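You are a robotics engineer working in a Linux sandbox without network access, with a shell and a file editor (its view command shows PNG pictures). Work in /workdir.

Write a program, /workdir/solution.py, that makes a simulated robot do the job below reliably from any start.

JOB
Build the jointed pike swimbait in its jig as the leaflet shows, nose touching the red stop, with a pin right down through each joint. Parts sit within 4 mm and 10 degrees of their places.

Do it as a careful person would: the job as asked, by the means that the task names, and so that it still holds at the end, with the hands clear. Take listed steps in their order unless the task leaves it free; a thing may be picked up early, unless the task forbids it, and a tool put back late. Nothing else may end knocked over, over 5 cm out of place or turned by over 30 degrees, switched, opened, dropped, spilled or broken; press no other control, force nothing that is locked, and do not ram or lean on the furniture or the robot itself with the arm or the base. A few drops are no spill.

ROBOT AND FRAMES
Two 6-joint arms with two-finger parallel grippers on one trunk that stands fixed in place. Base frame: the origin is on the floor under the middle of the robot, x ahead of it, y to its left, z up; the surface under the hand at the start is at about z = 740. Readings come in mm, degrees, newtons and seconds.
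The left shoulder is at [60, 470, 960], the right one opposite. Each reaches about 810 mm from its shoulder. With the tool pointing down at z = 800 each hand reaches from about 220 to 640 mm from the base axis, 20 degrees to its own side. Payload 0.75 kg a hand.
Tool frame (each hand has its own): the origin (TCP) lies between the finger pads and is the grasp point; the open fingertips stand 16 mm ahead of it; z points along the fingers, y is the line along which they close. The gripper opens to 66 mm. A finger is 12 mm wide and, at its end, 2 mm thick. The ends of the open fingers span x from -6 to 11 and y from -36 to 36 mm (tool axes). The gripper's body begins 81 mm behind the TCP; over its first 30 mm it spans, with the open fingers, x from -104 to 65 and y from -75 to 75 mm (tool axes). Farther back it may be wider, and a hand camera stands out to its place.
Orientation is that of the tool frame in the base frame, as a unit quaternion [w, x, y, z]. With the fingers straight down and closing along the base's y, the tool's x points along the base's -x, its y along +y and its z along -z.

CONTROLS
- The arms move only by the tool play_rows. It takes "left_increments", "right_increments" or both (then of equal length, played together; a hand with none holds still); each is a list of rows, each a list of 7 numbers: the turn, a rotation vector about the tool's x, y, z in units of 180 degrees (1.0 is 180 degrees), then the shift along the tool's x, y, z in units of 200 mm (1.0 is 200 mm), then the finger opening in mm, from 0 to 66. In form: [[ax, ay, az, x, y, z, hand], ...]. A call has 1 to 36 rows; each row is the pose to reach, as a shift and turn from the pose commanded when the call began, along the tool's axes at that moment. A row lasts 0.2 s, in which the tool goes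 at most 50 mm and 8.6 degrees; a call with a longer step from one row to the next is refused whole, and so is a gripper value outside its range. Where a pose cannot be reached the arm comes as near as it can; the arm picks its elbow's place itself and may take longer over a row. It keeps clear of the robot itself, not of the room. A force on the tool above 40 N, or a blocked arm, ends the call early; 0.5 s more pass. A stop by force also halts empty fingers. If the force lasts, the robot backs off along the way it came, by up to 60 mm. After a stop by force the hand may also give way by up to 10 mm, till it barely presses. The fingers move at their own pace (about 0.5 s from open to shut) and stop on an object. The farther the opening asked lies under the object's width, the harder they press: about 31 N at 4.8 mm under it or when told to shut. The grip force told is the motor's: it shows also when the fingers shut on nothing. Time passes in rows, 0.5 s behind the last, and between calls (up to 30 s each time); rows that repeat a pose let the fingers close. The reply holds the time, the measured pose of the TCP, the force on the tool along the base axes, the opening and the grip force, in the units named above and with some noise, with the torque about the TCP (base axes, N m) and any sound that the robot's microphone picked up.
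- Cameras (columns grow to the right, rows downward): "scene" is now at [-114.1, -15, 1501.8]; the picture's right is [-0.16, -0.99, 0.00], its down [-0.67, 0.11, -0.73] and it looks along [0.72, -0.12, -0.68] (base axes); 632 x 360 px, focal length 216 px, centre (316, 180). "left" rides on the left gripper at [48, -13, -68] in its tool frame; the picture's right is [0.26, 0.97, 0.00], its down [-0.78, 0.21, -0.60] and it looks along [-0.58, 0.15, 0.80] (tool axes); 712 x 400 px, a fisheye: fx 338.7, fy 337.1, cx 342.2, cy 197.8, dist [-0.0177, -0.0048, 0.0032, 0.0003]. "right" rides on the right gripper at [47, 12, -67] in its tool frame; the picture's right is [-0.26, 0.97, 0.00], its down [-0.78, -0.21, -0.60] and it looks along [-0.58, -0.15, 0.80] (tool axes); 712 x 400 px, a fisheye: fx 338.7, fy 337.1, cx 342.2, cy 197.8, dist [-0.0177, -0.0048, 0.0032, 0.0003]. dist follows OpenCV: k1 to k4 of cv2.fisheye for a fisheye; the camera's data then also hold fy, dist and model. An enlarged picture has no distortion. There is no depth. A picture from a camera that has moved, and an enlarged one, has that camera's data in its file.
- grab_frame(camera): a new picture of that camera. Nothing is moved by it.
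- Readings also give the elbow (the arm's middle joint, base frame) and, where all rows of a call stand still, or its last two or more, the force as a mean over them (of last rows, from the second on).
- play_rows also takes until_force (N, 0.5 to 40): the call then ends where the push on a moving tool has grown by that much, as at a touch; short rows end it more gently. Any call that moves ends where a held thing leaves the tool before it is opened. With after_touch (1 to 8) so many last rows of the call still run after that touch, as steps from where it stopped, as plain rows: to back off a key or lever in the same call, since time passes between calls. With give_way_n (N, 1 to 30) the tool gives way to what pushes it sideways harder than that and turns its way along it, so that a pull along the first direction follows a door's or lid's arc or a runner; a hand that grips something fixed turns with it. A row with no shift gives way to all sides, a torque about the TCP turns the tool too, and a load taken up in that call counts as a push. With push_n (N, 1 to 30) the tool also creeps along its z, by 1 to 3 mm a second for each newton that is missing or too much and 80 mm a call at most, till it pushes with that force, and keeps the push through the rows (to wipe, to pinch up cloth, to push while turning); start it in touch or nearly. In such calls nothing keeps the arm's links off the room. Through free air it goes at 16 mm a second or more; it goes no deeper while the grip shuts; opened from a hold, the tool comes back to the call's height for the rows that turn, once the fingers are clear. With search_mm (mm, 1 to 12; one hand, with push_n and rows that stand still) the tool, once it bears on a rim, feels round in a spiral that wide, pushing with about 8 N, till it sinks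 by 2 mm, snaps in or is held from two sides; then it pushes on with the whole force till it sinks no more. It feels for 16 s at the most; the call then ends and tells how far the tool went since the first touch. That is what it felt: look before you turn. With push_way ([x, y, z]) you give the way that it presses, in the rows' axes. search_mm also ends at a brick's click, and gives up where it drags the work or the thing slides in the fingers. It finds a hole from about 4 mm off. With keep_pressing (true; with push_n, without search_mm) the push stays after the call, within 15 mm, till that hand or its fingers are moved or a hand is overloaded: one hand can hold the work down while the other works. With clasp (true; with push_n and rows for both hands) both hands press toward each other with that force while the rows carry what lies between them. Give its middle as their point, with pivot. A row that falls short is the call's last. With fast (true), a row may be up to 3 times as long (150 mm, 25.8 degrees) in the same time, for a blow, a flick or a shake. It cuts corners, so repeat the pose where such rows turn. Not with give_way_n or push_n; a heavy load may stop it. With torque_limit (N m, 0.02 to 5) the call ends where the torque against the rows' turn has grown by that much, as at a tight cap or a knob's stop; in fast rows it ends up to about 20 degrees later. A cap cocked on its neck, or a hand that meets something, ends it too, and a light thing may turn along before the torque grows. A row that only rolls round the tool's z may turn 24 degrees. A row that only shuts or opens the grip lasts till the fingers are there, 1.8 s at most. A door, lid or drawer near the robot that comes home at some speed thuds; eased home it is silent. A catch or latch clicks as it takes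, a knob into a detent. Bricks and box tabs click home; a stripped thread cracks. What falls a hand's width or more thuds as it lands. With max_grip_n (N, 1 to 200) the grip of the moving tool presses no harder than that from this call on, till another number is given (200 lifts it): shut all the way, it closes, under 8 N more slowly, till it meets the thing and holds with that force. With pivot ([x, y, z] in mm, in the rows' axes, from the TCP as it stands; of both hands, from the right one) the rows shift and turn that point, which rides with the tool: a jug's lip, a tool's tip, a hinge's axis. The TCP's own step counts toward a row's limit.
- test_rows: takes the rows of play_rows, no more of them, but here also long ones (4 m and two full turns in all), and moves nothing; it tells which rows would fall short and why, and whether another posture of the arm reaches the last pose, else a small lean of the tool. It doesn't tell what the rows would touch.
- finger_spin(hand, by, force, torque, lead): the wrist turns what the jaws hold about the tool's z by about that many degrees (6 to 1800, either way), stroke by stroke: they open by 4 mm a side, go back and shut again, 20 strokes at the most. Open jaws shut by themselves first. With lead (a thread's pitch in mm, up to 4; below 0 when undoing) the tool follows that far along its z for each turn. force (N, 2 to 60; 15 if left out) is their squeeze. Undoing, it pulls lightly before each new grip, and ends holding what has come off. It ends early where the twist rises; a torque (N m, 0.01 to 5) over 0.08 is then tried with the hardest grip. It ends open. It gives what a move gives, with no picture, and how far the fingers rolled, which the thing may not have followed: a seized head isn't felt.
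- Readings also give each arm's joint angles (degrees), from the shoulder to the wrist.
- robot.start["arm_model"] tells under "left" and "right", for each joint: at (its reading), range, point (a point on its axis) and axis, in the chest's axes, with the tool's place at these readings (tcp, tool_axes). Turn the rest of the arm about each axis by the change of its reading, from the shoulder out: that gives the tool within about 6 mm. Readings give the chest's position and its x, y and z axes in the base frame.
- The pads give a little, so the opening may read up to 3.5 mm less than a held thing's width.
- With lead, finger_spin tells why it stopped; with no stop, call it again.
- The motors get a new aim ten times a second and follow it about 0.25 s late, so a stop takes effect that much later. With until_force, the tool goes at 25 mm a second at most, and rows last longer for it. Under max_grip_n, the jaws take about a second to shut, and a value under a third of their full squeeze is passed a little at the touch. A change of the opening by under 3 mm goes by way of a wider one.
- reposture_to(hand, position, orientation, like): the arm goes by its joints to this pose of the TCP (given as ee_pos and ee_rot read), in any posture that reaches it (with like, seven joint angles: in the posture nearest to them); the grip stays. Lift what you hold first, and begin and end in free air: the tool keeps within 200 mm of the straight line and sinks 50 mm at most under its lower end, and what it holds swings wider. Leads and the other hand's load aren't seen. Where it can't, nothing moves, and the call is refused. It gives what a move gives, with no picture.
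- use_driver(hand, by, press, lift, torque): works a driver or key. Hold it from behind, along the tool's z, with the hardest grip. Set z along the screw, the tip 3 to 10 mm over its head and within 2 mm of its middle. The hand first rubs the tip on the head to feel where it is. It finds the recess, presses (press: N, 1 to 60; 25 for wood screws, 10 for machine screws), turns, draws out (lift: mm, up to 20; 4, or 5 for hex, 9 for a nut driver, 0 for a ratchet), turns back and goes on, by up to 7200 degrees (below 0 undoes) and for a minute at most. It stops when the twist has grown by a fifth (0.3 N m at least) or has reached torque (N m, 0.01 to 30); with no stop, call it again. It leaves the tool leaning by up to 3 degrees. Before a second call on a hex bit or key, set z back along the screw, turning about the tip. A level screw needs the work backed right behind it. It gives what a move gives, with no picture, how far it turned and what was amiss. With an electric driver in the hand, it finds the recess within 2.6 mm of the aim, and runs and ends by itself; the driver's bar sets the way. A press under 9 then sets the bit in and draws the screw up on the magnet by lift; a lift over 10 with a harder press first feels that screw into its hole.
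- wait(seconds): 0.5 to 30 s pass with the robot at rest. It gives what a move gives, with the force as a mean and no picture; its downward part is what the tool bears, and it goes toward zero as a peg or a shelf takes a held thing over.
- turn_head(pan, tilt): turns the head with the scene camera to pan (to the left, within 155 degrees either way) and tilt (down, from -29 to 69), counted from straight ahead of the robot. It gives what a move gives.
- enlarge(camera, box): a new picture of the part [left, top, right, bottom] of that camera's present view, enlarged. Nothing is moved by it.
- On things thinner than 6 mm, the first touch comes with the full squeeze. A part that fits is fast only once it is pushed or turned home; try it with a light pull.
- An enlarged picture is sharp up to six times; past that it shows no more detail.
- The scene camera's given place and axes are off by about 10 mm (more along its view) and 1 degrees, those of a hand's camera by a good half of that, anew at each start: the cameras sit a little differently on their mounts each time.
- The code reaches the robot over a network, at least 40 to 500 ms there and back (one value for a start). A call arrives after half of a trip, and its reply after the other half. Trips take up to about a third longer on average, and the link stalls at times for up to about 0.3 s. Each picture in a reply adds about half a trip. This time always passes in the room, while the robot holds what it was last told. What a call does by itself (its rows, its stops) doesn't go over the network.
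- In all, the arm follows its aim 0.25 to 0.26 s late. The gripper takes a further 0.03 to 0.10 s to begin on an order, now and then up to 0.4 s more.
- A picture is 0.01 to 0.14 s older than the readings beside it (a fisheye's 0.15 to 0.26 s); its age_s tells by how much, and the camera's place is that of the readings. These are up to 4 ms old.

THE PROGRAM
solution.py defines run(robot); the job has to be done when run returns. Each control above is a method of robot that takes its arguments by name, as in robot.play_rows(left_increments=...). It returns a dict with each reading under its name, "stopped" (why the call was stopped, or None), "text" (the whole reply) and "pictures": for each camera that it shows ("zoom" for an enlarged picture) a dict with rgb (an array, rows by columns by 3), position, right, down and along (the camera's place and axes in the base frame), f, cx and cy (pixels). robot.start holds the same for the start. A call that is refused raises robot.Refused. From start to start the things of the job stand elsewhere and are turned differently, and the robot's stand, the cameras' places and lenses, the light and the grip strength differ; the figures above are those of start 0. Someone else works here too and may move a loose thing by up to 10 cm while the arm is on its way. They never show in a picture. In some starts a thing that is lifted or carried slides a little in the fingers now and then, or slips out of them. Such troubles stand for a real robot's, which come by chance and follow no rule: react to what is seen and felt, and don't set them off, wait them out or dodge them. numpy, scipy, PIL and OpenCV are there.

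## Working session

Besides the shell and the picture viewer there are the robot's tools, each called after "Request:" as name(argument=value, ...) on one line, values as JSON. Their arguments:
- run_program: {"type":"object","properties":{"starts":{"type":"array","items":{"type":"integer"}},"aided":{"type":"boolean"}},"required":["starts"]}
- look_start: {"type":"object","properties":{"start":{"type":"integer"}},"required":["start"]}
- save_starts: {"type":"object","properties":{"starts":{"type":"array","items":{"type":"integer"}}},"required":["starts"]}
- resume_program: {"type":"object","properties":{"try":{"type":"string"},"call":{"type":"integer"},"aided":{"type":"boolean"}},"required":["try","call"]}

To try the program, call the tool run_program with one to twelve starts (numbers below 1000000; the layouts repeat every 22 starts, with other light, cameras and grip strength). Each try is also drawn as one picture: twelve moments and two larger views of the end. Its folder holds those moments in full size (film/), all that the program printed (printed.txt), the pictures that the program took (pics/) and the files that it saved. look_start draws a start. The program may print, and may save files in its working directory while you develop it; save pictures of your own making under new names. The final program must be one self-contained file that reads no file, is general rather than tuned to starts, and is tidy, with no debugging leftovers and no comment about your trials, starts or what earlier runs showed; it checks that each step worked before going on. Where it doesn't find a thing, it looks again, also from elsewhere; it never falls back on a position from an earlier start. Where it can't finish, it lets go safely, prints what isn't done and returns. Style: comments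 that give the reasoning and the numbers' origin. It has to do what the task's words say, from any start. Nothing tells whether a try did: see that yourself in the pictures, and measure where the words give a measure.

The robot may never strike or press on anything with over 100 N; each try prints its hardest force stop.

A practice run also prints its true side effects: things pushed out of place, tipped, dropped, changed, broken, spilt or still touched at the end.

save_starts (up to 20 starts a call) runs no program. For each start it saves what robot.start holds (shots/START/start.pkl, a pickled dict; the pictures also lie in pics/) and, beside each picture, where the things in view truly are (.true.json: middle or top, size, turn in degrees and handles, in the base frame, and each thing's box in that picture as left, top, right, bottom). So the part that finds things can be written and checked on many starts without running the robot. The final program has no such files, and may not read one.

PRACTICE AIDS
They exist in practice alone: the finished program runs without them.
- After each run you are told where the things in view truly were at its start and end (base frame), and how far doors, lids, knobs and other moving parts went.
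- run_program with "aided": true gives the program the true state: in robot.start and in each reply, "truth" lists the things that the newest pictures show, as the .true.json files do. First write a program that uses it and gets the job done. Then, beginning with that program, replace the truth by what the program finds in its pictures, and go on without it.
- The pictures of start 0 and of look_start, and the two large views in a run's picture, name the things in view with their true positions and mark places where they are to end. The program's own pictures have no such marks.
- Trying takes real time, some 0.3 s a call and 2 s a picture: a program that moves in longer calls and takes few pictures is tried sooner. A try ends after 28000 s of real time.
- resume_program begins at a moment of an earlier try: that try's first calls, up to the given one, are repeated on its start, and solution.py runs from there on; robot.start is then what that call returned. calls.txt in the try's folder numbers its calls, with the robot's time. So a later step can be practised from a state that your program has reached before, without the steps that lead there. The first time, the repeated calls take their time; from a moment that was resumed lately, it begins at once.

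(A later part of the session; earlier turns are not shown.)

```bash
cd /workdir && cut -c1-200 runs/016_start0/log.txt | head -120
```

```text
   8    8.2 survey head [-158.4  -94.5  -27.3] r[ -1.1   0.4 -19.2]; chest [-49.2 -49.4 -16.5] r[ 1.1  2.  85.7]; belly [174.6 -67.1 -29.1] r[ -0.6  -0.9 -88.1]; tail [-164.7   93.7  -17.2] r[ -1.7   
   9   21.7 travel r [294.9 -11.6  86.4] r[-177.3    0.1   31.3] miss [ 1.  -1.1  0.2] q [ 34.  34.  82.  21.  54. -67.] F[-3.7 -2.9  1.1] w66.2 g0
  10   21.7 mount r True [ 58.3   8.4 -77.2]
  11   21.7    align pic 6 reach 60 score 0.58 moved [ -7.  -15.5   2.3   1.3   2.4  -2.3]
  12   27.1 travel r [212.4 -81.4  53.6] r[-108.1  -82.9  -56.3] miss [0.6 0.8 1.7] q [ 70.  50.  75. -65.  66. -64.] F[-1.2 -4.9  2.3] w66.2 g0
  13   27.1    align pic 7 reach 30 score 0.60 moved [ 1.7 -0.3  0.5  0.2 -0.9 -0.3]
  16   37.8 travel l [ 10.7 -23.4  86. ] r[-20.9 158.8   3.7] miss [-0.9 -1.8  0.8] q [-33.  28.  93. -19.  45.  53.] F[-3.8  2.6  0.2] w66.2 g0
  17   37.8 mount l True [ 49.2 -16.9 -69.7]
  18   37.8    align pic 9 reach 60 score 0.61 moved [-6.  -8.9  4.  -2.7 -0.5  4.2]
  19   44.5 travel l [ 79.7 -84.9  70.1] r[-108.3  -62.5   -0. ] miss [-0.2  1.   0.3] q [-66.  46.  78.  59.  77. 120.] F[-2.   4.8  0.9] w66.2 g0
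  20   44.5    align pic 10 reach 32 score 0.59 moved [ 1.6 -2.8  0.1  0.6 -0.5  0.3]
  20   44.5 === CHECKPOINT head
  20   44.5 take head left grasp 36 tilt 1>0 to [ 7. -0.  0.] r[0. 0. 0.]
  22   54.7 travel l [-116.1 -108.6   60.5] r[176.4 -29.8  -0.6] miss [2.6 0.4 2.8] q [-29.  18. 113.   0.  52. -96.] F[ 3.4 -2.6 -0.9] w66.2 g0
  23   54.7    align pic 11 reach 18 score 0.83 moved [-0.4 -0.9 -0.3 -0.5  0.1  0.3]
  23   54.7 track head pics [11] 0.54 [-160.2  -94.6  -28.9] r[ -0.5   3.6 -19.2] moved [-0.5  0.7 -3.7  3.  -1.  -0.1]
  28   58.5 survey head [-158.5  -94.6  -27.3] r[ -1.4   0.5 -19.2]; chest [-49.2 -49.5 -16.4] r[ 1.   2.2 85.7]; belly [174.6 -67.1 -29. ] r[ -0.7  -0.8 -88.2]; tail [-164.4   93.2  -16.8] r[ -2.2   
  28   58.5 take head left grasp 36 tilt 1>0 to [ 7. -0.  0.] r[0. 0. 0.]
  29   71.5 travel l [-116.  -108.5   60.5] r[176.1 -29.7  -0.7] miss [ 1.9 -2.1 -0.2] q [-30.  19. 113.   1.  53. -97.] F[-2.3  3.1  0.4] w66.2 g0
  30   71.5    align pic 16 reach 15 score 0.83 moved [-0.   0.1  0.1  0.   0.1  0. ]
  30   71.5 track head pics [16] 0.53 [-160.3  -94.6  -28.8] r[ -0.7   3.6 -19.2] moved [-0.4  0.7 -3.6  3.  -1.2 -0.1]
  35   75.4 survey head [-158.4  -94.6  -27.3] r[ -1.    0.4 -19.1]; chest [-49.3 -49.4 -16.4] r[ 1.2  2.2 85.7]; belly [174.5 -67.1 -29.1] r[ -0.8  -0.7 -88. ]; tail [-164.4   93.1  -16.7] r[ -2.1   
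  35   75.4 take head left grasp 36 tilt 1>0 to [ 7. -0.  0.] r[0. 0. 0.]
  36   88.7 travel l [-116.  -108.6   60.5] r[176.5 -29.7  -0.6] miss [ 0.8 -1.7 -0.1] q [-29.  18. 113.   1.  53. -96.] F[-2.4  2.4  0.1] w66.2 g0
  37   88.7    align pic 21 reach 15 score 0.84 moved [ 0.  -0.   0.  -0.   0.1  0. ]
  37   88.7 track head pics [21] 0.63 [-159.9  -94.8  -30.3] r[ -0.1   0.3 -18.7] moved [-0.3  1.6 -3.1 -0.3 -0.9  0.4]
  38   90.7    glide l miss [2.2 1.6 2.6] F[0.9 0.1 1.6] w42.1 g0 
  39   91.6 settle l True 2 miss [ 1.4  0.9 -0. ] F[ 0.3 -0.3  2. ] w42.1 g0
  40   93.0    glide l miss [ 1.8 -0.4  0.5] F[ 0.7 -0.3  1.7] w42.1 g0 
  43   95.9 settle l True 4 miss [-0.8 -1.1 -1.2] F[-3.2  1.2  1.7] w42.1 g0
  45   97.8 settle l True 2 miss [-0.2  0.1 -0.2] F[-4.1  1.2  1.4] w42.1 g0
  46   99.1 fingers l F[-2.1  0.7  0.2] w25.3 g31
  47  100.8    glide l miss [-2.  -0.5 -0.2] F[ 0.4  1.9 -3. ] w25.3 g31  held [-162.5  -95.4   -7.5] r[ -0.4   1.  -18.6]
  48  102.2    glide l miss [-0.8  0.4  0.4] F[ 0.4  0.6 -3.9] w25.3 g31  held [-161.2  -94.3   30.8] r[  0.1   0.6 -18.4]
  49  104.7 travel l [51.5  0.  85. ] r[-180.   -0.    0.] miss [-1.4 -1.2 -1. ] q [ -39.   48.   54.    1.   81. -126.] F[-5.6  5.   0.1] w25.3 g31
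  50  104.7    align pic 22 reach 17 score 0.71 moved [ 0.3 -2.5  1.9  0.   0.6  0. ]
  50  104.7 track head pics [22] 0.83 [ 8.6 -0.4 54.9] r[-0.6  0.2 -0.4] moved [ 0.2 -0.9  1.3 -0.2 -0.6 -0.1]
  51  107.0    glide l miss [1.9 2.9 2.2] F[ 0.5 -0.5  0.8] w25.3 g31  held [ 8.9  3.2 18.1] r[ 0.8 -0.1 -0.1]
  52  108.0 settle l True 2 miss [ 0.   0.6 -0.8] F[-0.6  0.5  1.2] w25.3 g31
  53  108.0    align pic 23 reach 9 score 0.67 moved [-0.3 -0.  -0.4  0.1  0.1  0.1]
  53  108.0 track head pics [23] 0.82 [ 7.   0.6 15.1] r[ 0.3  0.4 -0.1] moved [ 0.1 -0.  -0.  -0.  -0.1 -0.1]
  53  108.0 settle l True 0 miss [0.1 0.5 0.9] F[-0.6  0.5  1.2] w25.3 g31
  54  109.7    glide l miss [ 2.3 -0.8  2. ] F[ 0.5 -1.   0.4] w25.3 g31  held [ 9.4 -1.   4.8] r[-0.2 -0.2  0.2]
  56  111.6 settle l True 3 miss [ 0.7 -0.1  0.6] F[-2.1  1.4  1.1] w25.3 g31
  57  112.9    glide l miss [0.6 0.9 2.9] F[ 2.2 -2.6  9.7] w25.3 g31  held [7.6 0.9 1.3] r[ 0.3 -0.   0.2]
  58  114.1 fingers l F[ 2.4 -2.2  5.9] w26.3 g5
  59  115.6    glide l miss [ 3.5 -1.1  2. ] F[ 3.5 -6.5  0.3] w26.3 g6  held [ 5.  -1.3  0.3] r[ 0.1 -0.3  0.2]
  60  117.2    glide l miss [ 3.  -0.7  2.1] F[ 6.2 -6.9  1. ] w26.3 g6  held [ 1.7 -0.4  0.2] r[ 0.1 -0.6 -0.3]
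  61  118.3    glide l miss [ 2.9 -0.6  2.2] F[-1.4 -2.2  4.1] w26.3 g6  held [ 1.6 -0.3  0.3] r[ 0.1 -0.6 -0.3]
  62  119.7 fingers l F[-3.1  1.2  3. ] w42.3 g0
  63  121.4    glide l miss [-7.1  0.4 -6.6] F[-0.4 -0.2 -2. ] w42.3 g0 
  64  121.4    align pic 24 reach 9 score 0.69 moved [ 0.3 -0.3  0.6  0.1  0.1 -0.1]
  64  121.4 track head pics [24] 0.69 [ 1.2 -0.8  0.5] r[ 0.2  0.3 -0.2] moved [-1.1 -1.3  0.3  0.3 -0.2 -0.2]
  64  121.4 === CHECKPOINT chest
  64  121.4 take chest left grasp 71 tilt 10>10 to [83.  -1.2  0. ] r[0. 0. 0.]
  66  131.6 travel l [-46.  -20.5  70.6] r[-126.2 -116.8   -8. ] miss [ 4.1 -1.6 -0.6] q [-35.  30.  92.  10.  53. 148.] F[ 3.4 -3.5 -1.2] w66.0 g0
  67  131.6    align pic 25 reach 14 score 0.54 moved [ 1.5  1.8  0.6 -0.2  0.6 -0. ]
  67  131.6 track chest pics [25] 0.64 [-50.5 -50.3 -17.3] r[-0.6  1.7 85.2] moved [-0.6  1.5 -1.3 -1.4  0.9 -0.5]
  68  133.7    glide l miss [0.3 0.4 1.8] F[ 0.1 -0.9  1. ] w44.1 g0 
  68  133.7 settle l True 1 miss [0.3 0.4 1.8] F[ 0.1 -0.9  1. ] w44.1 g0
  69  135.0    glide l miss [-1.3  0.1  1.2] F[ 1.4 -0.1  0.3] w44.1 g0 
  69  135.0 settle l True 1 miss [-1.3  0.1  1.2] F[ 1.4 -0.1  0.3] w44.1 g0
  70  135.9    glide l miss [-1.7 -2.9 -2.2] F[-3.   2.7  1.8] w44.1 g0 
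  71  136.9 settle l True 2 miss [ 0.6  0.1 -0.4] F[-3.2  2.9  2.2] w44.1 g0
  72  138.2 fingers l F[-2.   1.7  1.9] w26.7 g30
  73  140.0    glide l miss [-0.3 -1.  -1.2] F[ 1.5 -2.4 -3. ] w26.7 g31  held [-50.8 -51.5   3.9] r[-0.3  1.5 85.3]
  74  141.3    glide l miss [-1.5 -1.5 -1.6] F[-0.5 -0.1 -3.7] w26.7 g31  held [-52.  -52.1  41.5] r[-0.5  1.3 85.2]
  76  150.9 travel l [111.7  -1.2  84.4] r[179.3  -0.   15.7] miss [-0.2  0.7 -1.3] q [ -41.   53.   47.   -6.   77. -126.] F[-7.3  5.5 -0.4] w26.7 g31
  77  150.9    align pic 26 reach 15 score 0.61 moved [-0.2 -1.1  1.  -0.5 -0.1  0.3]
  77  150.9 track chest pics [26] 0.68 [84.8 -1.5 52.7] r[-1.7 -1.4 -0.2] moved [-0.3 -0.8  1.  -0.5  1.4 -0.1]
  78  153.4    glide l miss [ 0.9 -0.4  0.7] F[-0.3  0.7  1. ] w26.7 g32  held [83.8 -1.6 16.8] r[0.1 0.2 0.2]
  78  153.4 settle l True 1 miss [ 0.9 -0.4  0.7] F[-0.3  0.7  1. ] w26.7 g32
  79  153.4    align pic 27 reach 9 score 0.58 moved [ 0.2 -0.6 -0.5 -0.1 -0.2 -0.1]
  79  153.4 track chest pics [27] 0.69 [84.5 -2.  16.1] r[-1.1 -0.  -0.3] moved [-0.3 -0.  -0.1 -0.2  1.4 -0.4]
  79  153.4 settle l True 0 miss [ 1.4 -0.6  2.1] F[-0.3  0.7  1. ] w26.7 g32
  80  155.1    glide l miss [1.5 2.4 4.6] F[ 1.4 -0.2  1.8] w26.7 g30  held [84.7  1.4  7.4] r[ 0.3 -0.5 -0.1]
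  81  156.1 settle l True 2 miss [-0.   0.7  1.4] F[-4.4  4.2  0.6] w26.7 g31
  82  157.4    glide l miss [1.3 1.1 2.4] F[ 2.5 -1.   3.5] w26.7 g31  held [84.4 -0.1  0.7] r[ 0.3 -0.3  0.1]
  83  158.6 fingers l F[-3.5  3.5  2.8] w27.2 g6
  84  160.1    glide l miss [ 4.7 -0.4  2.6] F[ 7.2 -6.3 -1.7] w27.2 g6  held [83.  -1.5  0.8] r[ 0.2 -0.5 -0. ]
  85  162.1    glide l miss [1.4 3.  2.4] F[ 4.8 -5.8 -1.9] w27.2 g5  held [73.6  2.2  0.7] r[ 0.9 -0.4 -0.1]
  86  164.0    glide l miss [-0.1 -0.6  2.3] F[ 1.3 -0.9  0. ] w27.2 g6  held [66.  -1.8  0.7] r[-0.3 -0.1 -0.2]
  87  165.3    glide l miss [3.  0.5 2.3] F[ 4.7 -5.7  0.1] w27.2 g5  held [64.6 -0.6  0.7] r[ 0.2 -0.1 -0. ]
  88  166.4    glide l miss [1.4 2.6 2.7] F[ 4.8 -5.6 -0.4] w27.2 g5  held [63.1  1.5  0.9] r[ 0.7 -0.5  0.2]
  89  167.8 fingers l F[ 2.1 -1.6 -1.3] w44.2 g0
  90  169.6    glide l miss [-3.6 -1.3 -6.8] F[ 0.4 -0.2 -3. ] w44.2 g0 
  91  169.6    align pic 28 reach 10 score 0.69 moved [0.  0.  0.6 0.2 0.2 0. ]
  91  169.6 track chest pics [28] 0.57 [63.   0.9  0.1] r[-1.5  0.2  0.7] moved [ 3.1 -0.   0.   0.2  1.5  0.7]
  91  169.6 === CHECKPOINT pin 1
  91  169.6 take pin 1 right grasp 3 tilt 45>45 to [68.5 -1.3 52.7] r[ 0.2  0.3 -0.2]
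  92  174.0 travel r [316.1  68.2  86.1] r[-90.6 108.   37.5] miss [-1.1 -2.1 -0.4] q [ 46.  41.  79. -56.  44.  89.] F[-3.2 -4.6  1.8] w66.2 g0
  93  174.0    align pic 29 reach 18 score 0.84 moved [-1.3  1.5 -1.2 -0.2  0.  -0.2]
  94  174.0    align pic 30 reach 8 score 0.91 moved [ 0.2 -0.2 -0.1  0.1 -0.   0. ]
  94  174.0 track pin 1 pics [30] 0.81 [316.6  76.1  23.5] r[-2.1 -0.6  0. ] moved [ 0.2  0.5 -0.  -0.6  2.1  0. ]
  95  176.5    glide r miss [-1.7 -1.1  1.7] F[-4.1 -2.3  1.8] w23.4 g0 
  95  176.5 settle r True 1 miss [-1.7 -1.1  1.7] F[-4.1 -2.3  1.8] w23.4 g0
  96  178.1    glide r miss [ 0.1  0.7 -1.1] F[-0.6 -0.2  1.6] w23.4 g0 
  96  178.1 settle r True 1 miss [ 0.1  0.7 -1.1] F[-0.6 -0.2  1.6] w23.4 g0
  97  179.0 settle r True 1 miss [ 0.3 -0.5  0.2] F[-2.8 -2.2  1.4] w23.4 g0
  98  180.3 fingers r F[-2.7 -1.5  1.7] w6.1 g31
  99  182.1    glide r miss [ 2.2 -0.2 -3.9] F[ 3.9  2.2 -2.8] w6.1 g31  held [318.9  75.7  41.7] r[-1.4 -0.3 -0.5]
 100  183.4    glide r miss [-0.1 -0.3  1.1] F[ 0.5 -0.1 -2.9] w6.1 g31  held [316.6  75.5  84.8] r[-1.   0.5 -0.2]
 102  191.3 travel r [ 75.5  -2.6 112.2] r[-161.8   14.4   67.5] miss [1.3 2.3 2. ] q [ 48.  60.  37.  29.  45. -47.] F[-2.  -3.1  0.3] w6.1 g31
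 103  191.3    align pic 31 reach 16 score 0.76 moved [ 1.  -0.5  0.4  0.5  0.1  0.4]
 106  199.2    align pic 32 reach 16 score 0.63 moved [-1.6  0.2 -0.   0.2 -0.2 -0.2]
 107  199.2    align pic 33 reach 7 score 0.72 moved [-0.8 -0.1  0.8  0.1 -0.1  0.1]
 108  199.2    align pic 34 reach 7 score 0.79 moved [ 0.1 -0.5 -0.  -0.2  0.1 -0.1]
 108  199.2 track pin 1 pics [33, 34] 0.79 [ 70.2   1.8 108.2] r[-1.5 -0.3 89.5] moved [-0.  -0.4  1.6 -0.6  0.6 -0. ]
 108  199.2 SIGHT pin 1 [33, 34] tip [ 3.   2.9 61.7] axis [-1.   0.8] host [ 0.9 -1.5  0.8] r[-0.7  0.6 -0.3] ['0.00', '0.82']
 109  202.5    glide r miss [-0.4  0.6  1.3] F[1.  1.6 1.7] w6.1 g31  held [68.4 -0.1 90.9] r[-0.1  0.8 89.7]
 109  202.5 settle r True 1 miss [-0.3  0.7  1.3] F[1.  1.6 1.7] w6.1 g31
 110  202.5    align pic 35 reach 7 score 0.76 moved [-0.   0.1  0.2  0.  -0.   0. ]
 111  202.5    align pic 36 reach 9 score 0.76 moved [-0.5 -0.2 -0.3  0.1  0.2 -0.1]
 111  202.5 track pin 1 pics [35, 36] 0.75 [69.  -0.8 90.7] r[ 3.5  3.1 89.6] moved [ 0.2  0.8  0.1  3.6 -1.  -0. ]
 111  202.5 SIGHT pin 1 [35, 36] tip [-1.9  1.2 44.3] axis [ 4.3 -0.3] host [ 0.9 -1.6  0.8] r[-0.8  0.6 -0.2] ['0.70', '0.80']
 112  205.0    glide r miss [0.5 1.3 0.2] F[-6.2 -8.   0.4] w6.1 g31  held [69.3  0.7 83.2] r[ 0.   1.4 89.6]
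 123  215.8 settle r False 12 miss [-1.7 -0.4  4.4] F[-6.2 -8.1  0.7] w6.1 g32
 124  215.8    align pic 37 reach 7 score 0.76 moved [-0.2 -0.2  0.2  0.  -0.  -0.1]
 125  215.8    align pic 38 reach 10 score 0.75 moved [ 0.7 -0.3  0.3 -0.1 -0.  -0. ]
 125  215.8 track pin 1 pics [37, 38] 0.79 [67.6 -0.4 87.9] r[ 0.4  1.4 90.4] moved [-0.  -0.   0.2  0.6 -0.2  0. ]
```

```bash
cd /workdir && wc -l src/*.py dev/*.py && cat src/a_*.py src/b_*.py src/c_*.py
```

```text
   103 src/a_geometry.py
   179 src/b_shape.py
   130 src/c_parts.py
   231 src/d_vision.py
   284 src/e_arm.py
    95 src/f_find.py
   203 src/g_plan.py
   251 src/h_hands.py
   174 src/i_job.py
    15 dev/a5.py
    24 dev/a5b.py
    24 dev/base.py
     7 dev/build.py
    85 dev/dbg.py
    13 dev/e1.py
    22 dev/e2.py
    17 dev/e3.py
    28 dev/e4.py
    15 dev/e5.py
    13 dev/e6.py
    27 dev/f1.py
    21 dev/f2.py
    34 dev/f3.py
    42 dev/f4.py
    24 dev/f5.py
    15 dev/f6.py
    19 dev/f7.py
    18 dev/f8.py
    82 dev/lib.py
    18 dev/load.py
    10 dev/log.py
    15 dev/mont.py
    19 dev/plot.py
     5 dev/res.py
    83 dev/shapes_p.py
    18 dev/show.py
    19 dev/t1.py
    37 dev/t2.py
    27 dev/x1.py
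    21 dev/x2.py
    18 dev/x3.py
    34 dev/x4.py
    29 dev/x5.py
    13 dev/x6.py
  2561 total
import collections
import itertools

import cv2
import numpy as np
from scipy.linalg import block_diag
from scipy.spatial import ConvexHull
from scipy.spatial.distance import cdist
from scipy.spatial.transform import Rotation

# ---------------------------------------------------------------------------------------------
# Poses are 4 x 4 matrices, or stacks of them. Lengths are mm; angles are degrees, except in
# rotation vectors. A twist is a shift and a rotation vector, both along the room's axes.
# ---------------------------------------------------------------------------------------------

X, Y, Z = np.eye(3)


def norm(vectors):
    return np.linalg.norm(vectors, axis=-1)


def unit(vectors):
    vectors = np.asarray(vectors, float)
    return vectors / (norm(vectors)[..., None] + 1e-12)


def pose(place=(0, 0, 0), axes=np.eye(3)):
    result = np.zeros(np.broadcast_shapes(np.shape(place)[:-1], np.shape(axes)[:-2]) + (4, 4))
    result[..., :3, :3], result[..., :3, 3], result[..., 3, 3] = axes, place, 1
    return result


def place_of(frame):
    return frame[..., :3, 3]


def axes_of(frame):
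    return frame[..., :3, :3]


def turn(axis, degrees):
    """The rotation about a unit axis, as a 3 x 3 matrix."""
    x, y, z = axis
    cross = np.array([[0, -z, y], [z, 0, -x], [-y, x, 0]])
    angle = np.radians(degrees)[..., None, None]
    return np.eye(3) + np.sin(angle) * cross + (1 - np.cos(angle)) * (cross @ cross)


def spin(vectors):
    return Rotation.from_rotvec(np.reshape(vectors, (-1, 3))).as_matrix().reshape(np.shape(vectors) + (3,))


def rotation_vector(frame):
    return Rotation.from_matrix(axes_of(frame)).as_rotvec()


def angle_between(a, b):
    cosine = (np.sum(axes_of(a) * axes_of(b), (-1, -2)) - 1) / 2
    return np.degrees(np.arccos(np.clip(cosine, -1, 1)))


def angle_of(u, v):
    return np.degrees(np.arccos(np.clip(np.sum(unit(u) * unit(v), -1), -1, 1)))


def inverse(frame):
    return np.linalg.inv(frame)


def carry(frame, points):
    """The points, given in a frame, in the room. A stack of frames takes a list of points."""
    points = np.asarray(points, float)
    place = place_of(frame) if points.ndim == 1 else place_of(frame)[..., None, :]
    return points @ np.swapaxes(axes_of(frame), -1, -2) + place


def shifted(frame, offset):
    return pose(place_of(frame) + offset, axes_of(frame))


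def turned_about(frame, rotation, centre):
    arm = (place_of(frame) - centre)[..., None]
    return pose(centre + (rotation @ arm)[..., 0], rotation @ axes_of(frame))


def twisted(frame, twist, centre):
    return shifted(turned_about(frame, spin(twist[..., 3:]), centre), twist[..., :3])


def twist_between(old, new, point=(0, 0, 0)):
    """The twist that takes one pose to another, about a point given in their own frame."""
    return np.r_[carry(new, point) - carry(old, point), rotation_vector(new @ inverse(old))]


def between(a, b, shares):
    """Poses on the straight way from a to b."""
    return twisted(a, np.asarray(shares)[..., None] * twist_between(a, b), place_of(a))


def grid(*values):
    """All combinations of the values, one flat array for each."""
    return [column.ravel() for column in np.meshgrid(*values, indexing='ij')]

# ---------------------------------------------------------------------------------------------
# Shapes: convex solids less convex cuts. A shape tells which of its edges a camera sees.
# ---------------------------------------------------------------------------------------------


def planes_of(points):
    """The faces of the points' hull as rows [normal, offset]; inside, every row gives < 0."""
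    planes = ConvexHull(np.reshape(points, (-1, 3))).equations
    return planes[np.unique(planes.round(4) + 0.0, axis=0, return_index=True)[1]]


def span(planes, starts, ends):
    """The shares of the way from start to end at which each line enters and leaves a solid."""
    first = starts @ planes[:, :3].T + planes[:, 3]
    fall = first - (ends @ planes[:, :3].T + planes[:, 3])
    share = first / np.where(np.abs(fall) < 1e-9, 1e-9, fall)
    inward = fall > -1e-9
    return np.where(inward, share, 0).max(1), np.where(inward, 1, share).min(1)


def circle(u, v, radius, corners=24):
    angles = np.linspace(0, 2 * np.pi, corners, endpoint=False)
    return np.c_[u + radius * np.cos(angles), v + radius * np.sin(angles)]


def rectangle(u0, u1, v0, v1):
    return np.array([[u0, v0], [u1, v0], [u1, v1], [u0, v1]], float)


def ring(outline, axis, level):
    """A flat outline, given in the two other coordinates, set at a level of an axis (0 to 2)."""
    return np.insert(np.asarray(outline, float), axis, level, axis=1)


class Shape:
    SKIN = 0.25  # mm by which solids shrink in the test of sight, so that an edge can't hide itself
    WAYS = unit([way for way in itertools.product((-1, 0, 1), repeat=3) if any(way)])

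    def __init__(self, spacing=1.0):
        self.spacing = spacing
        self.solids, self.cuts, self.skins, self.corners = [], [], [], []
        self.edges = np.zeros((0, 6))

    def dots(self, line, closed):
        """Evenly spaced points on a polyline, each with the line's direction there."""
        line = np.vstack([line, line[:1]]) if closed else np.asarray(line, float)
        run = np.r_[0, np.cumsum(norm(np.diff(line, axis=0)))]
        count = max(1, int(round(run[-1] / self.spacing)))
        at = (np.arange(count) + 0.5) * run[-1] / count
        piece = np.searchsorted(run, at) - 1
        along = unit(line[piece + 1] - line[piece])
        return np.c_[line[piece] + along * (at - run[piece])[:, None], along]

    def add_edge(self, line, closed=False):
        self.edges = np.vstack([self.edges, self.dots(line, closed)])

    def add_solid(self, points):
        self.solids.append(planes_of(points))
        self.corners.append(np.reshape(points, (-1, 3)))

    def block(self, near, far):
        """A convex solid with sharp edges between two rings."""
        self.add_solid([near, far])
        self.add_edge(near, True)
        self.add_edge(far, True)
        for a, b in zip(near, far):
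            self.add_edge([a, b])

    def prism(self, outline, axis, low, high):
        self.block(ring(outline, axis, low), ring(outline, axis, high))

    def box(self, x0, x1, y0, y1, z0, z1):
        self.prism(rectangle(x0, x1, y0, y1), 2, z0, z1)

    def loft(self, rings, rims=(0, -1)):
        """A convex solid with a smooth skin over some rings; those in rims are sharp edges."""
        rings = np.asarray(rings, float)
        self.add_solid(rings)
        for index in rims:
            self.add_edge(rings[index], True)
        for a, b in zip(rings[:-1], rings[1:]):
            count = max(1, int(round(norm(b - a).mean() / self.spacing)))
            points = a + (b - a) * ((np.arange(count) + 0.5) / count)[:, None, None]
            normals = unit(np.cross(np.roll(points, -1, 1) - np.roll(points, 1, 1), b - a))
            self.skins.append(np.concatenate([points, normals], 2))

    def cut(self, outline, axis, low, high):
        """Takes a prism out of the solids given so far."""
        near, far = ring(outline, axis, low), ring(outline, axis, high)
        self.cuts.append(planes_of([near, far]))
        self.add_edge(near, True)
        self.add_edge(far, True)
        self.add_rims(self.dots(near, True), far[0] - near[0])
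        if len(outline) < 12:  # else it stands for a round hole
            for a, b, following in zip(near, far, np.roll(near, -1, 0)):
                self.add_edge([a, b])
                self.add_rims(self.dots([a, b], False), following - a)

    def add_rims(self, dots, sweep):
        """Adds the edges where a wall, swept from a line of dots, comes out through a solid's skin."""
        starts = [dots[:, :3] + step * dots[:, 3:] for step in (-0.05, 0.05)]
        for solid in self.solids:
            (enter0, leave0), (enter1, leave1) = (span(solid, s, s + sweep) for s in starts)
            for share0, share1 in ((enter0, enter1), (leave0, leave1)):
                a, b = starts[0] + share0[:, None] * sweep, starts[1] + share1[:, None] * sweep
                hit = (enter0 < leave0) & (enter1 < leave1) & (share0 > 0) & (share0 < 1) & (norm(b - a) < 0.15)
                self.edges = np.vstack([self.edges, np.c_[(a + b) / 2, unit(b - a)][hit]])

    @staticmethod
    def depth_in(pieces, points):
        """How deep each point lies in any of the convex pieces; outside it is negative."""
        depth = np.full(points.shape[:-1], -np.inf)
        for planes in pieces:
            depth = np.maximum(depth, -(points @ planes[:, :3].T + planes[:, 3]).max(-1))
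        return depth

    def holds(self, points):
        return (self.depth_in(self.solids, points) > -1e-3) & (self.depth_in(self.cuts, points) < 0)

    def done(self):
        """Drops the seams: round a true edge, the part fills neither all, half nor none of a circle."""
        along = self.edges[:, 3:]
        first = unit(np.cross(along, [0.31, 0.57, 0.76]))
        round_it = circle(0, 0, 0.35, 20)
        probes = (self.edges[:, None, :3] + round_it[:, :1] * first[:, None]
                  + round_it[:, 1:] * np.cross(along, first)[:, None])
        filled = self.holds(probes).sum(1)
        self.edges = self.edges[(filled > 1) & (filled < 19) & (abs(filled - 10) > 1)]
        self.reaches = np.array([(corners @ self.WAYS.T).max(0) for corners in self.corners])
        self.corners = np.vstack(self.corners)
        self.surface = np.vstack([self.edges[::3, :3], *(skin[::3, ::3, :3].reshape(-1, 3) for skin in self.skins)])
        self.low, self.high = self.corners.min(0), self.corners.max(0)
        self.centre = (self.low + self.high) / 2
        self.radius = norm(self.corners - self.centre).max()
        return self

    def distance(self, points):
        """A lower bound on each point's distance: each solid counts as cut flat in 26 directions."""
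        along = np.float32(points @ self.WAYS.T)
        return np.min([(along - np.float32(reach)).max(-1) for reach in self.reaches], 0)

    def hides(self, points, eye):
        """Whether the shape lies between each point and the eye."""
        hidden = np.zeros(len(points), bool)
        sight = eye - points
        nearest = np.clip(np.sum((self.centre - points) * sight, 1) / np.sum(sight ** 2, 1), 0, 1)
        close = norm(points + nearest[:, None] * sight - self.centre) < self.radius
        points, margin = points[close], np.array([0, 0, 0, self.SKIN])
        gaps = [span(cut - margin, points, eye[None]) for cut in self.cuts]
        for solid in self.solids:
            enter, leave = span(solid + margin, points, eye[None])
            for share in [enter] + [end for _, end in gaps]:
                blocked = (share >= enter) & (share < leave)
                for begin, end in gaps:
                    blocked &= (share < begin) | (share >= end)
                hidden[close] |= blocked
        return hidden

    def outline(self, eye):
        """Points on edges and on the skins' horizons, each with the way across it as seen from the eye."""
        points, sight = [self.edges[:, :3]], unit(self.edges[:, :3] - eye)
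        across = [np.cross(sight, self.edges[:, 3:])]
        for skin in self.skins:
            facing = np.sum((skin[..., :3] - eye) * skin[..., 3:], -1)
            following = np.roll(facing, -1, 1)
            flips = facing * following < 0
            share = (facing[flips] / (facing[flips] - following[flips]))[:, None]
            horizon = skin[flips] * (1 - share) + np.roll(skin, -1, 1)[flips] * share
            horizon = horizon[self.depth_in(self.cuts, horizon[:, :3]) < 0]
            points.append(horizon[:, :3])
            across.append(horizon[:, 3:])
        points, across = np.vstack(points), np.vstack(across)
        # An edge that points at the eye has no direction in the picture.
        clear = norm(across) > 0.25
        points, across = points[clear], unit(across[clear])
        seen = ~self.hides(points, eye)
        return points[seen], across[seen]



# ---------------------------------------------------------------------------------------------
# The kit, measured in close pictures. Each part's x runs from nose to tail and its z upward.
# ---------------------------------------------------------------------------------------------

EYE_X = 5.3  # the hole in a tongue, from the tongue's tip
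HOLE_X = {'head': 67.0, 'chest': 55.5, 'belly': 50.5}  # the pin's hole over a fork
SEAT_Z = 40.5  # the floor of the recess round that hole, on which the pin's head comes to rest
PIN_HEAD, PIN_LENGTH = 6.0, 40.0
DORSAL_SLOT_X, BEAD_SLOT_X = 28.3, 47.1


def oval(half_width, top, bottom, floor=0.0):
    """A segment's cross-section: a superellipse of power 2.7 with a flat underside."""
    u, v = circle(0, 0, 1, 48).T
    u, v = np.sign(u) * abs(u) ** (2 / 2.7), np.sign(v) * abs(v) ** (2 / 2.7)
    return np.c_[half_width * u, np.maximum((top + bottom + (top - bottom) * v) / 2, floor)]


def segment_shape(name, sections):
    shape, end = Shape(), sections[-1][0]
    shape.loft([ring(oval(*section), 0, x) for x, *section in sections])
    if name != 'head':
        shape.box(0, 15, -5.2, 5.2, 13, 26.9)
        shape.cut(circle(EYE_X, 0, 2.65), 2, 12, 28)
    if name == 'tail':
        shape.cut(rectangle(DORSAL_SLOT_X - 7.7, DORSAL_SLOT_X + 7.7, -2.36, 2.36), 2, 26, 50)
        shape.cut(rectangle(BEAD_SLOT_X - 3.8, BEAD_SLOT_X + 3.8, -3.85, 3.85), 2, 11.3, 50)
        shape.cut(rectangle(BEAD_SLOT_X, end + 1, -1.78, 1.78), 2, 11.3, 50)
    else:
        shape.cut(rectangle(HOLE_X[name] - 5.8, end + 1, 12, 28), 1, -20, 20)
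        shape.cut(circle(HOLE_X[name], 0, 4.15), 2, SEAT_Z, 50)
        shape.cut(circle(HOLE_X[name], 0, 2.05), 2, 3, SEAT_Z)
    return shape.done()


def rod(stations):
    return [ring(circle(0, 0, radius), 2, z) for z, radius in stations]


def pin_shape():
    """Its origin is on top of the head."""
    shape = Shape(0.7)
    shape.loft(rod([(-PIN_HEAD, 3.4), (0.5 - PIN_HEAD, 3.6), (-0.5, 3.6), (0, 3.4)]))
    shape.loft(rod([(-PIN_LENGTH, 0.8), (3 - PIN_LENGTH, 1.78), (-PIN_HEAD, 1.78)]), rims=(0,))
    return shape.done()


def tail_fin_shape():
    """Its origin is in the middle of the bead."""
    shape = Shape()
    shape.loft(rod([(-10.3, 1.75), (-9.85, 2.8), (-8.8, 3.25), (8.8, 3.25), (9.85, 2.8), (10.3, 1.75)]), rims=(1, 4))
    shape.box(2, 10, -1.2, 1.2, -9, 9)
    shape.prism([[10, -8.4], [25.3, -10.5], [41.3, 0], [25.3, 10.5], [10, 8.4]], 1, -1.84, 1.84)
    lobe = np.array([[25.3, 0], [41.3, 0], [56.3, 17.6], [56.3, 19.8], [53.9, 22.1], [25.3, 10.5]])
    for side in (-1, 1):
        shape.prism(lobe * [1, side], 1, -1.84, 1.84)
    return shape.done()


def dorsal_fin_shape():
    """Its origin is where the tab meets the blade."""
    shape = Shape()
    shape.box(-7.3, 7.3, -1.6, 1.6, -13, 0)
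    shape.prism([[-10.6, 0], [3.1, 16.6], [9.8, 20.4], [12.1, 19.4], [14.3, 11.4], [12.8, 0]], 1, -1.75, 1.75)
    return shape.done()


SHAPES = {
    'head': segment_shape('head', [(0, 4.15, 17.0, 9.95), (7.9, 8.05, 21.7, 4.6), (19.9, 10.35, 26.45, 0.4),
                                   (33.8, 12.4, 32.4, -2.5), (53.6, 13.65, 39.95, -2.2), (73.5, 14.05, 43.2, -2.1)]),
    'chest': segment_shape('chest', [(14.9, 14.0, 43.05, -2.2), (38, 13.9, 44.8, -2.6), (62, 14.0, 45.15, -2.2)]),
    'belly': segment_shape('belly', [(14.9, 14.0, 44.85, -2.4), (35, 13.5, 44.3, -2.4), (57, 12.6, 42.7, -2.4)]),
    'tail': segment_shape('tail', [(15, 12.5, 42.6, -2.3), (36, 10.8, 37.6, -2.3), (56, 8.0, 32.5, 4.5, 7.3)]),
    'pin': pin_shape(),
    'tail fin': tail_fin_shape(),
    'dorsal fin': dorsal_fin_shape(),
}
SEGMENTS = ('head', 'chest', 'belly', 'tail')

# The bench is the board with all that is fixed to it. Its origin is on the floor of the jig's
# channel at the face of the red stop, its x runs along the channel and its y away from the robot.
TABLE_Z, BOARD_Z, CHANNEL_Z = 740.0, 751.0, 767.6
BOARD = (-213.0, 467.0, -75.4, 165.2)
HOLDERS = {'pin 1': (317.3, 75.2, 23.5), 'pin 2': (352.3, 75.2, 23.5), 'pin 3': (387.3, 75.2, 23.5),
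           'tail fin': (77, 114.5, 4.5), 'dorsal fin': (197.5, 115, 7)}


def bench_shape():
    shape, foot = Shape(2.5), BOARD_Z - CHANNEL_Z
    shape.box(-13.8, 272, -35, 35, foot, 0)
    shape.box(-11.4, 0, -23.9, 23.9, 0, 21.6)
    for side in (-1, 1):
        rail = np.array([[14.9, 0], [24.3, 0], [24.3, 9], [16.8, 9], [14.9, 5.5]])
        shape.prism(rail * [side, 1], 0, 0, 237)
    shape.box(299.2, 405.4, 63.1, 87.4, foot, -1.1)  # the pins' rack
    shape.box(64.2, 85.1, 103.5, 127.5, foot, 4.6)  # the tail fin's holder
    shape.box(180.9, 213.1, 103.5, 127.5, foot, 0.7)  # the dorsal fin's holder
    shape.spacing = 8
    shape.box(*BOARD, foot - 1.5, foot)  # of the board, only the blue mat's edge shows well
    return shape.done()


def plain_box(*bounds):
    shape = Shape(1000)
    shape.box(*bounds)
    return shape.done()


def finger_shape(side):
    """A finger in the tool's frame with the gripper shut; only the edges of its last 40 mm are used."""
    def section(z, x0, x1, inner, outer):
        return ring(rectangle(x0, x1, side * inner, side * outer), 2, z)

    shape, tip, root = Shape(), section(16, -2.4, 7.7, 0, 1), section(-25, -17.2, 15.5, 4.1, 20)
    shape.add_solid([tip, root])
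    shape.add_solid([root, section(-32, -19.7, 22.5, 4.1, 23), section(-41, -22, 26.5, 4.1, 25),
                     section(-53, -23, 21.5, 5.1, 26)])
    shape.add_edge(tip)
    for a, b in zip(tip, root):
        shape.add_edge([a, b])
    shape.done()
    for x in (-7.2, 5.9):  # the rim of the opening in its inner face
        shape.add_edge([[1.2, side * 1.85, -2.4], [x, side * 4.1, -25]])
    return shape


BENCH = bench_shape()
FINGERS = {side: finger_shape(side) for side in (-1, 1)}
```

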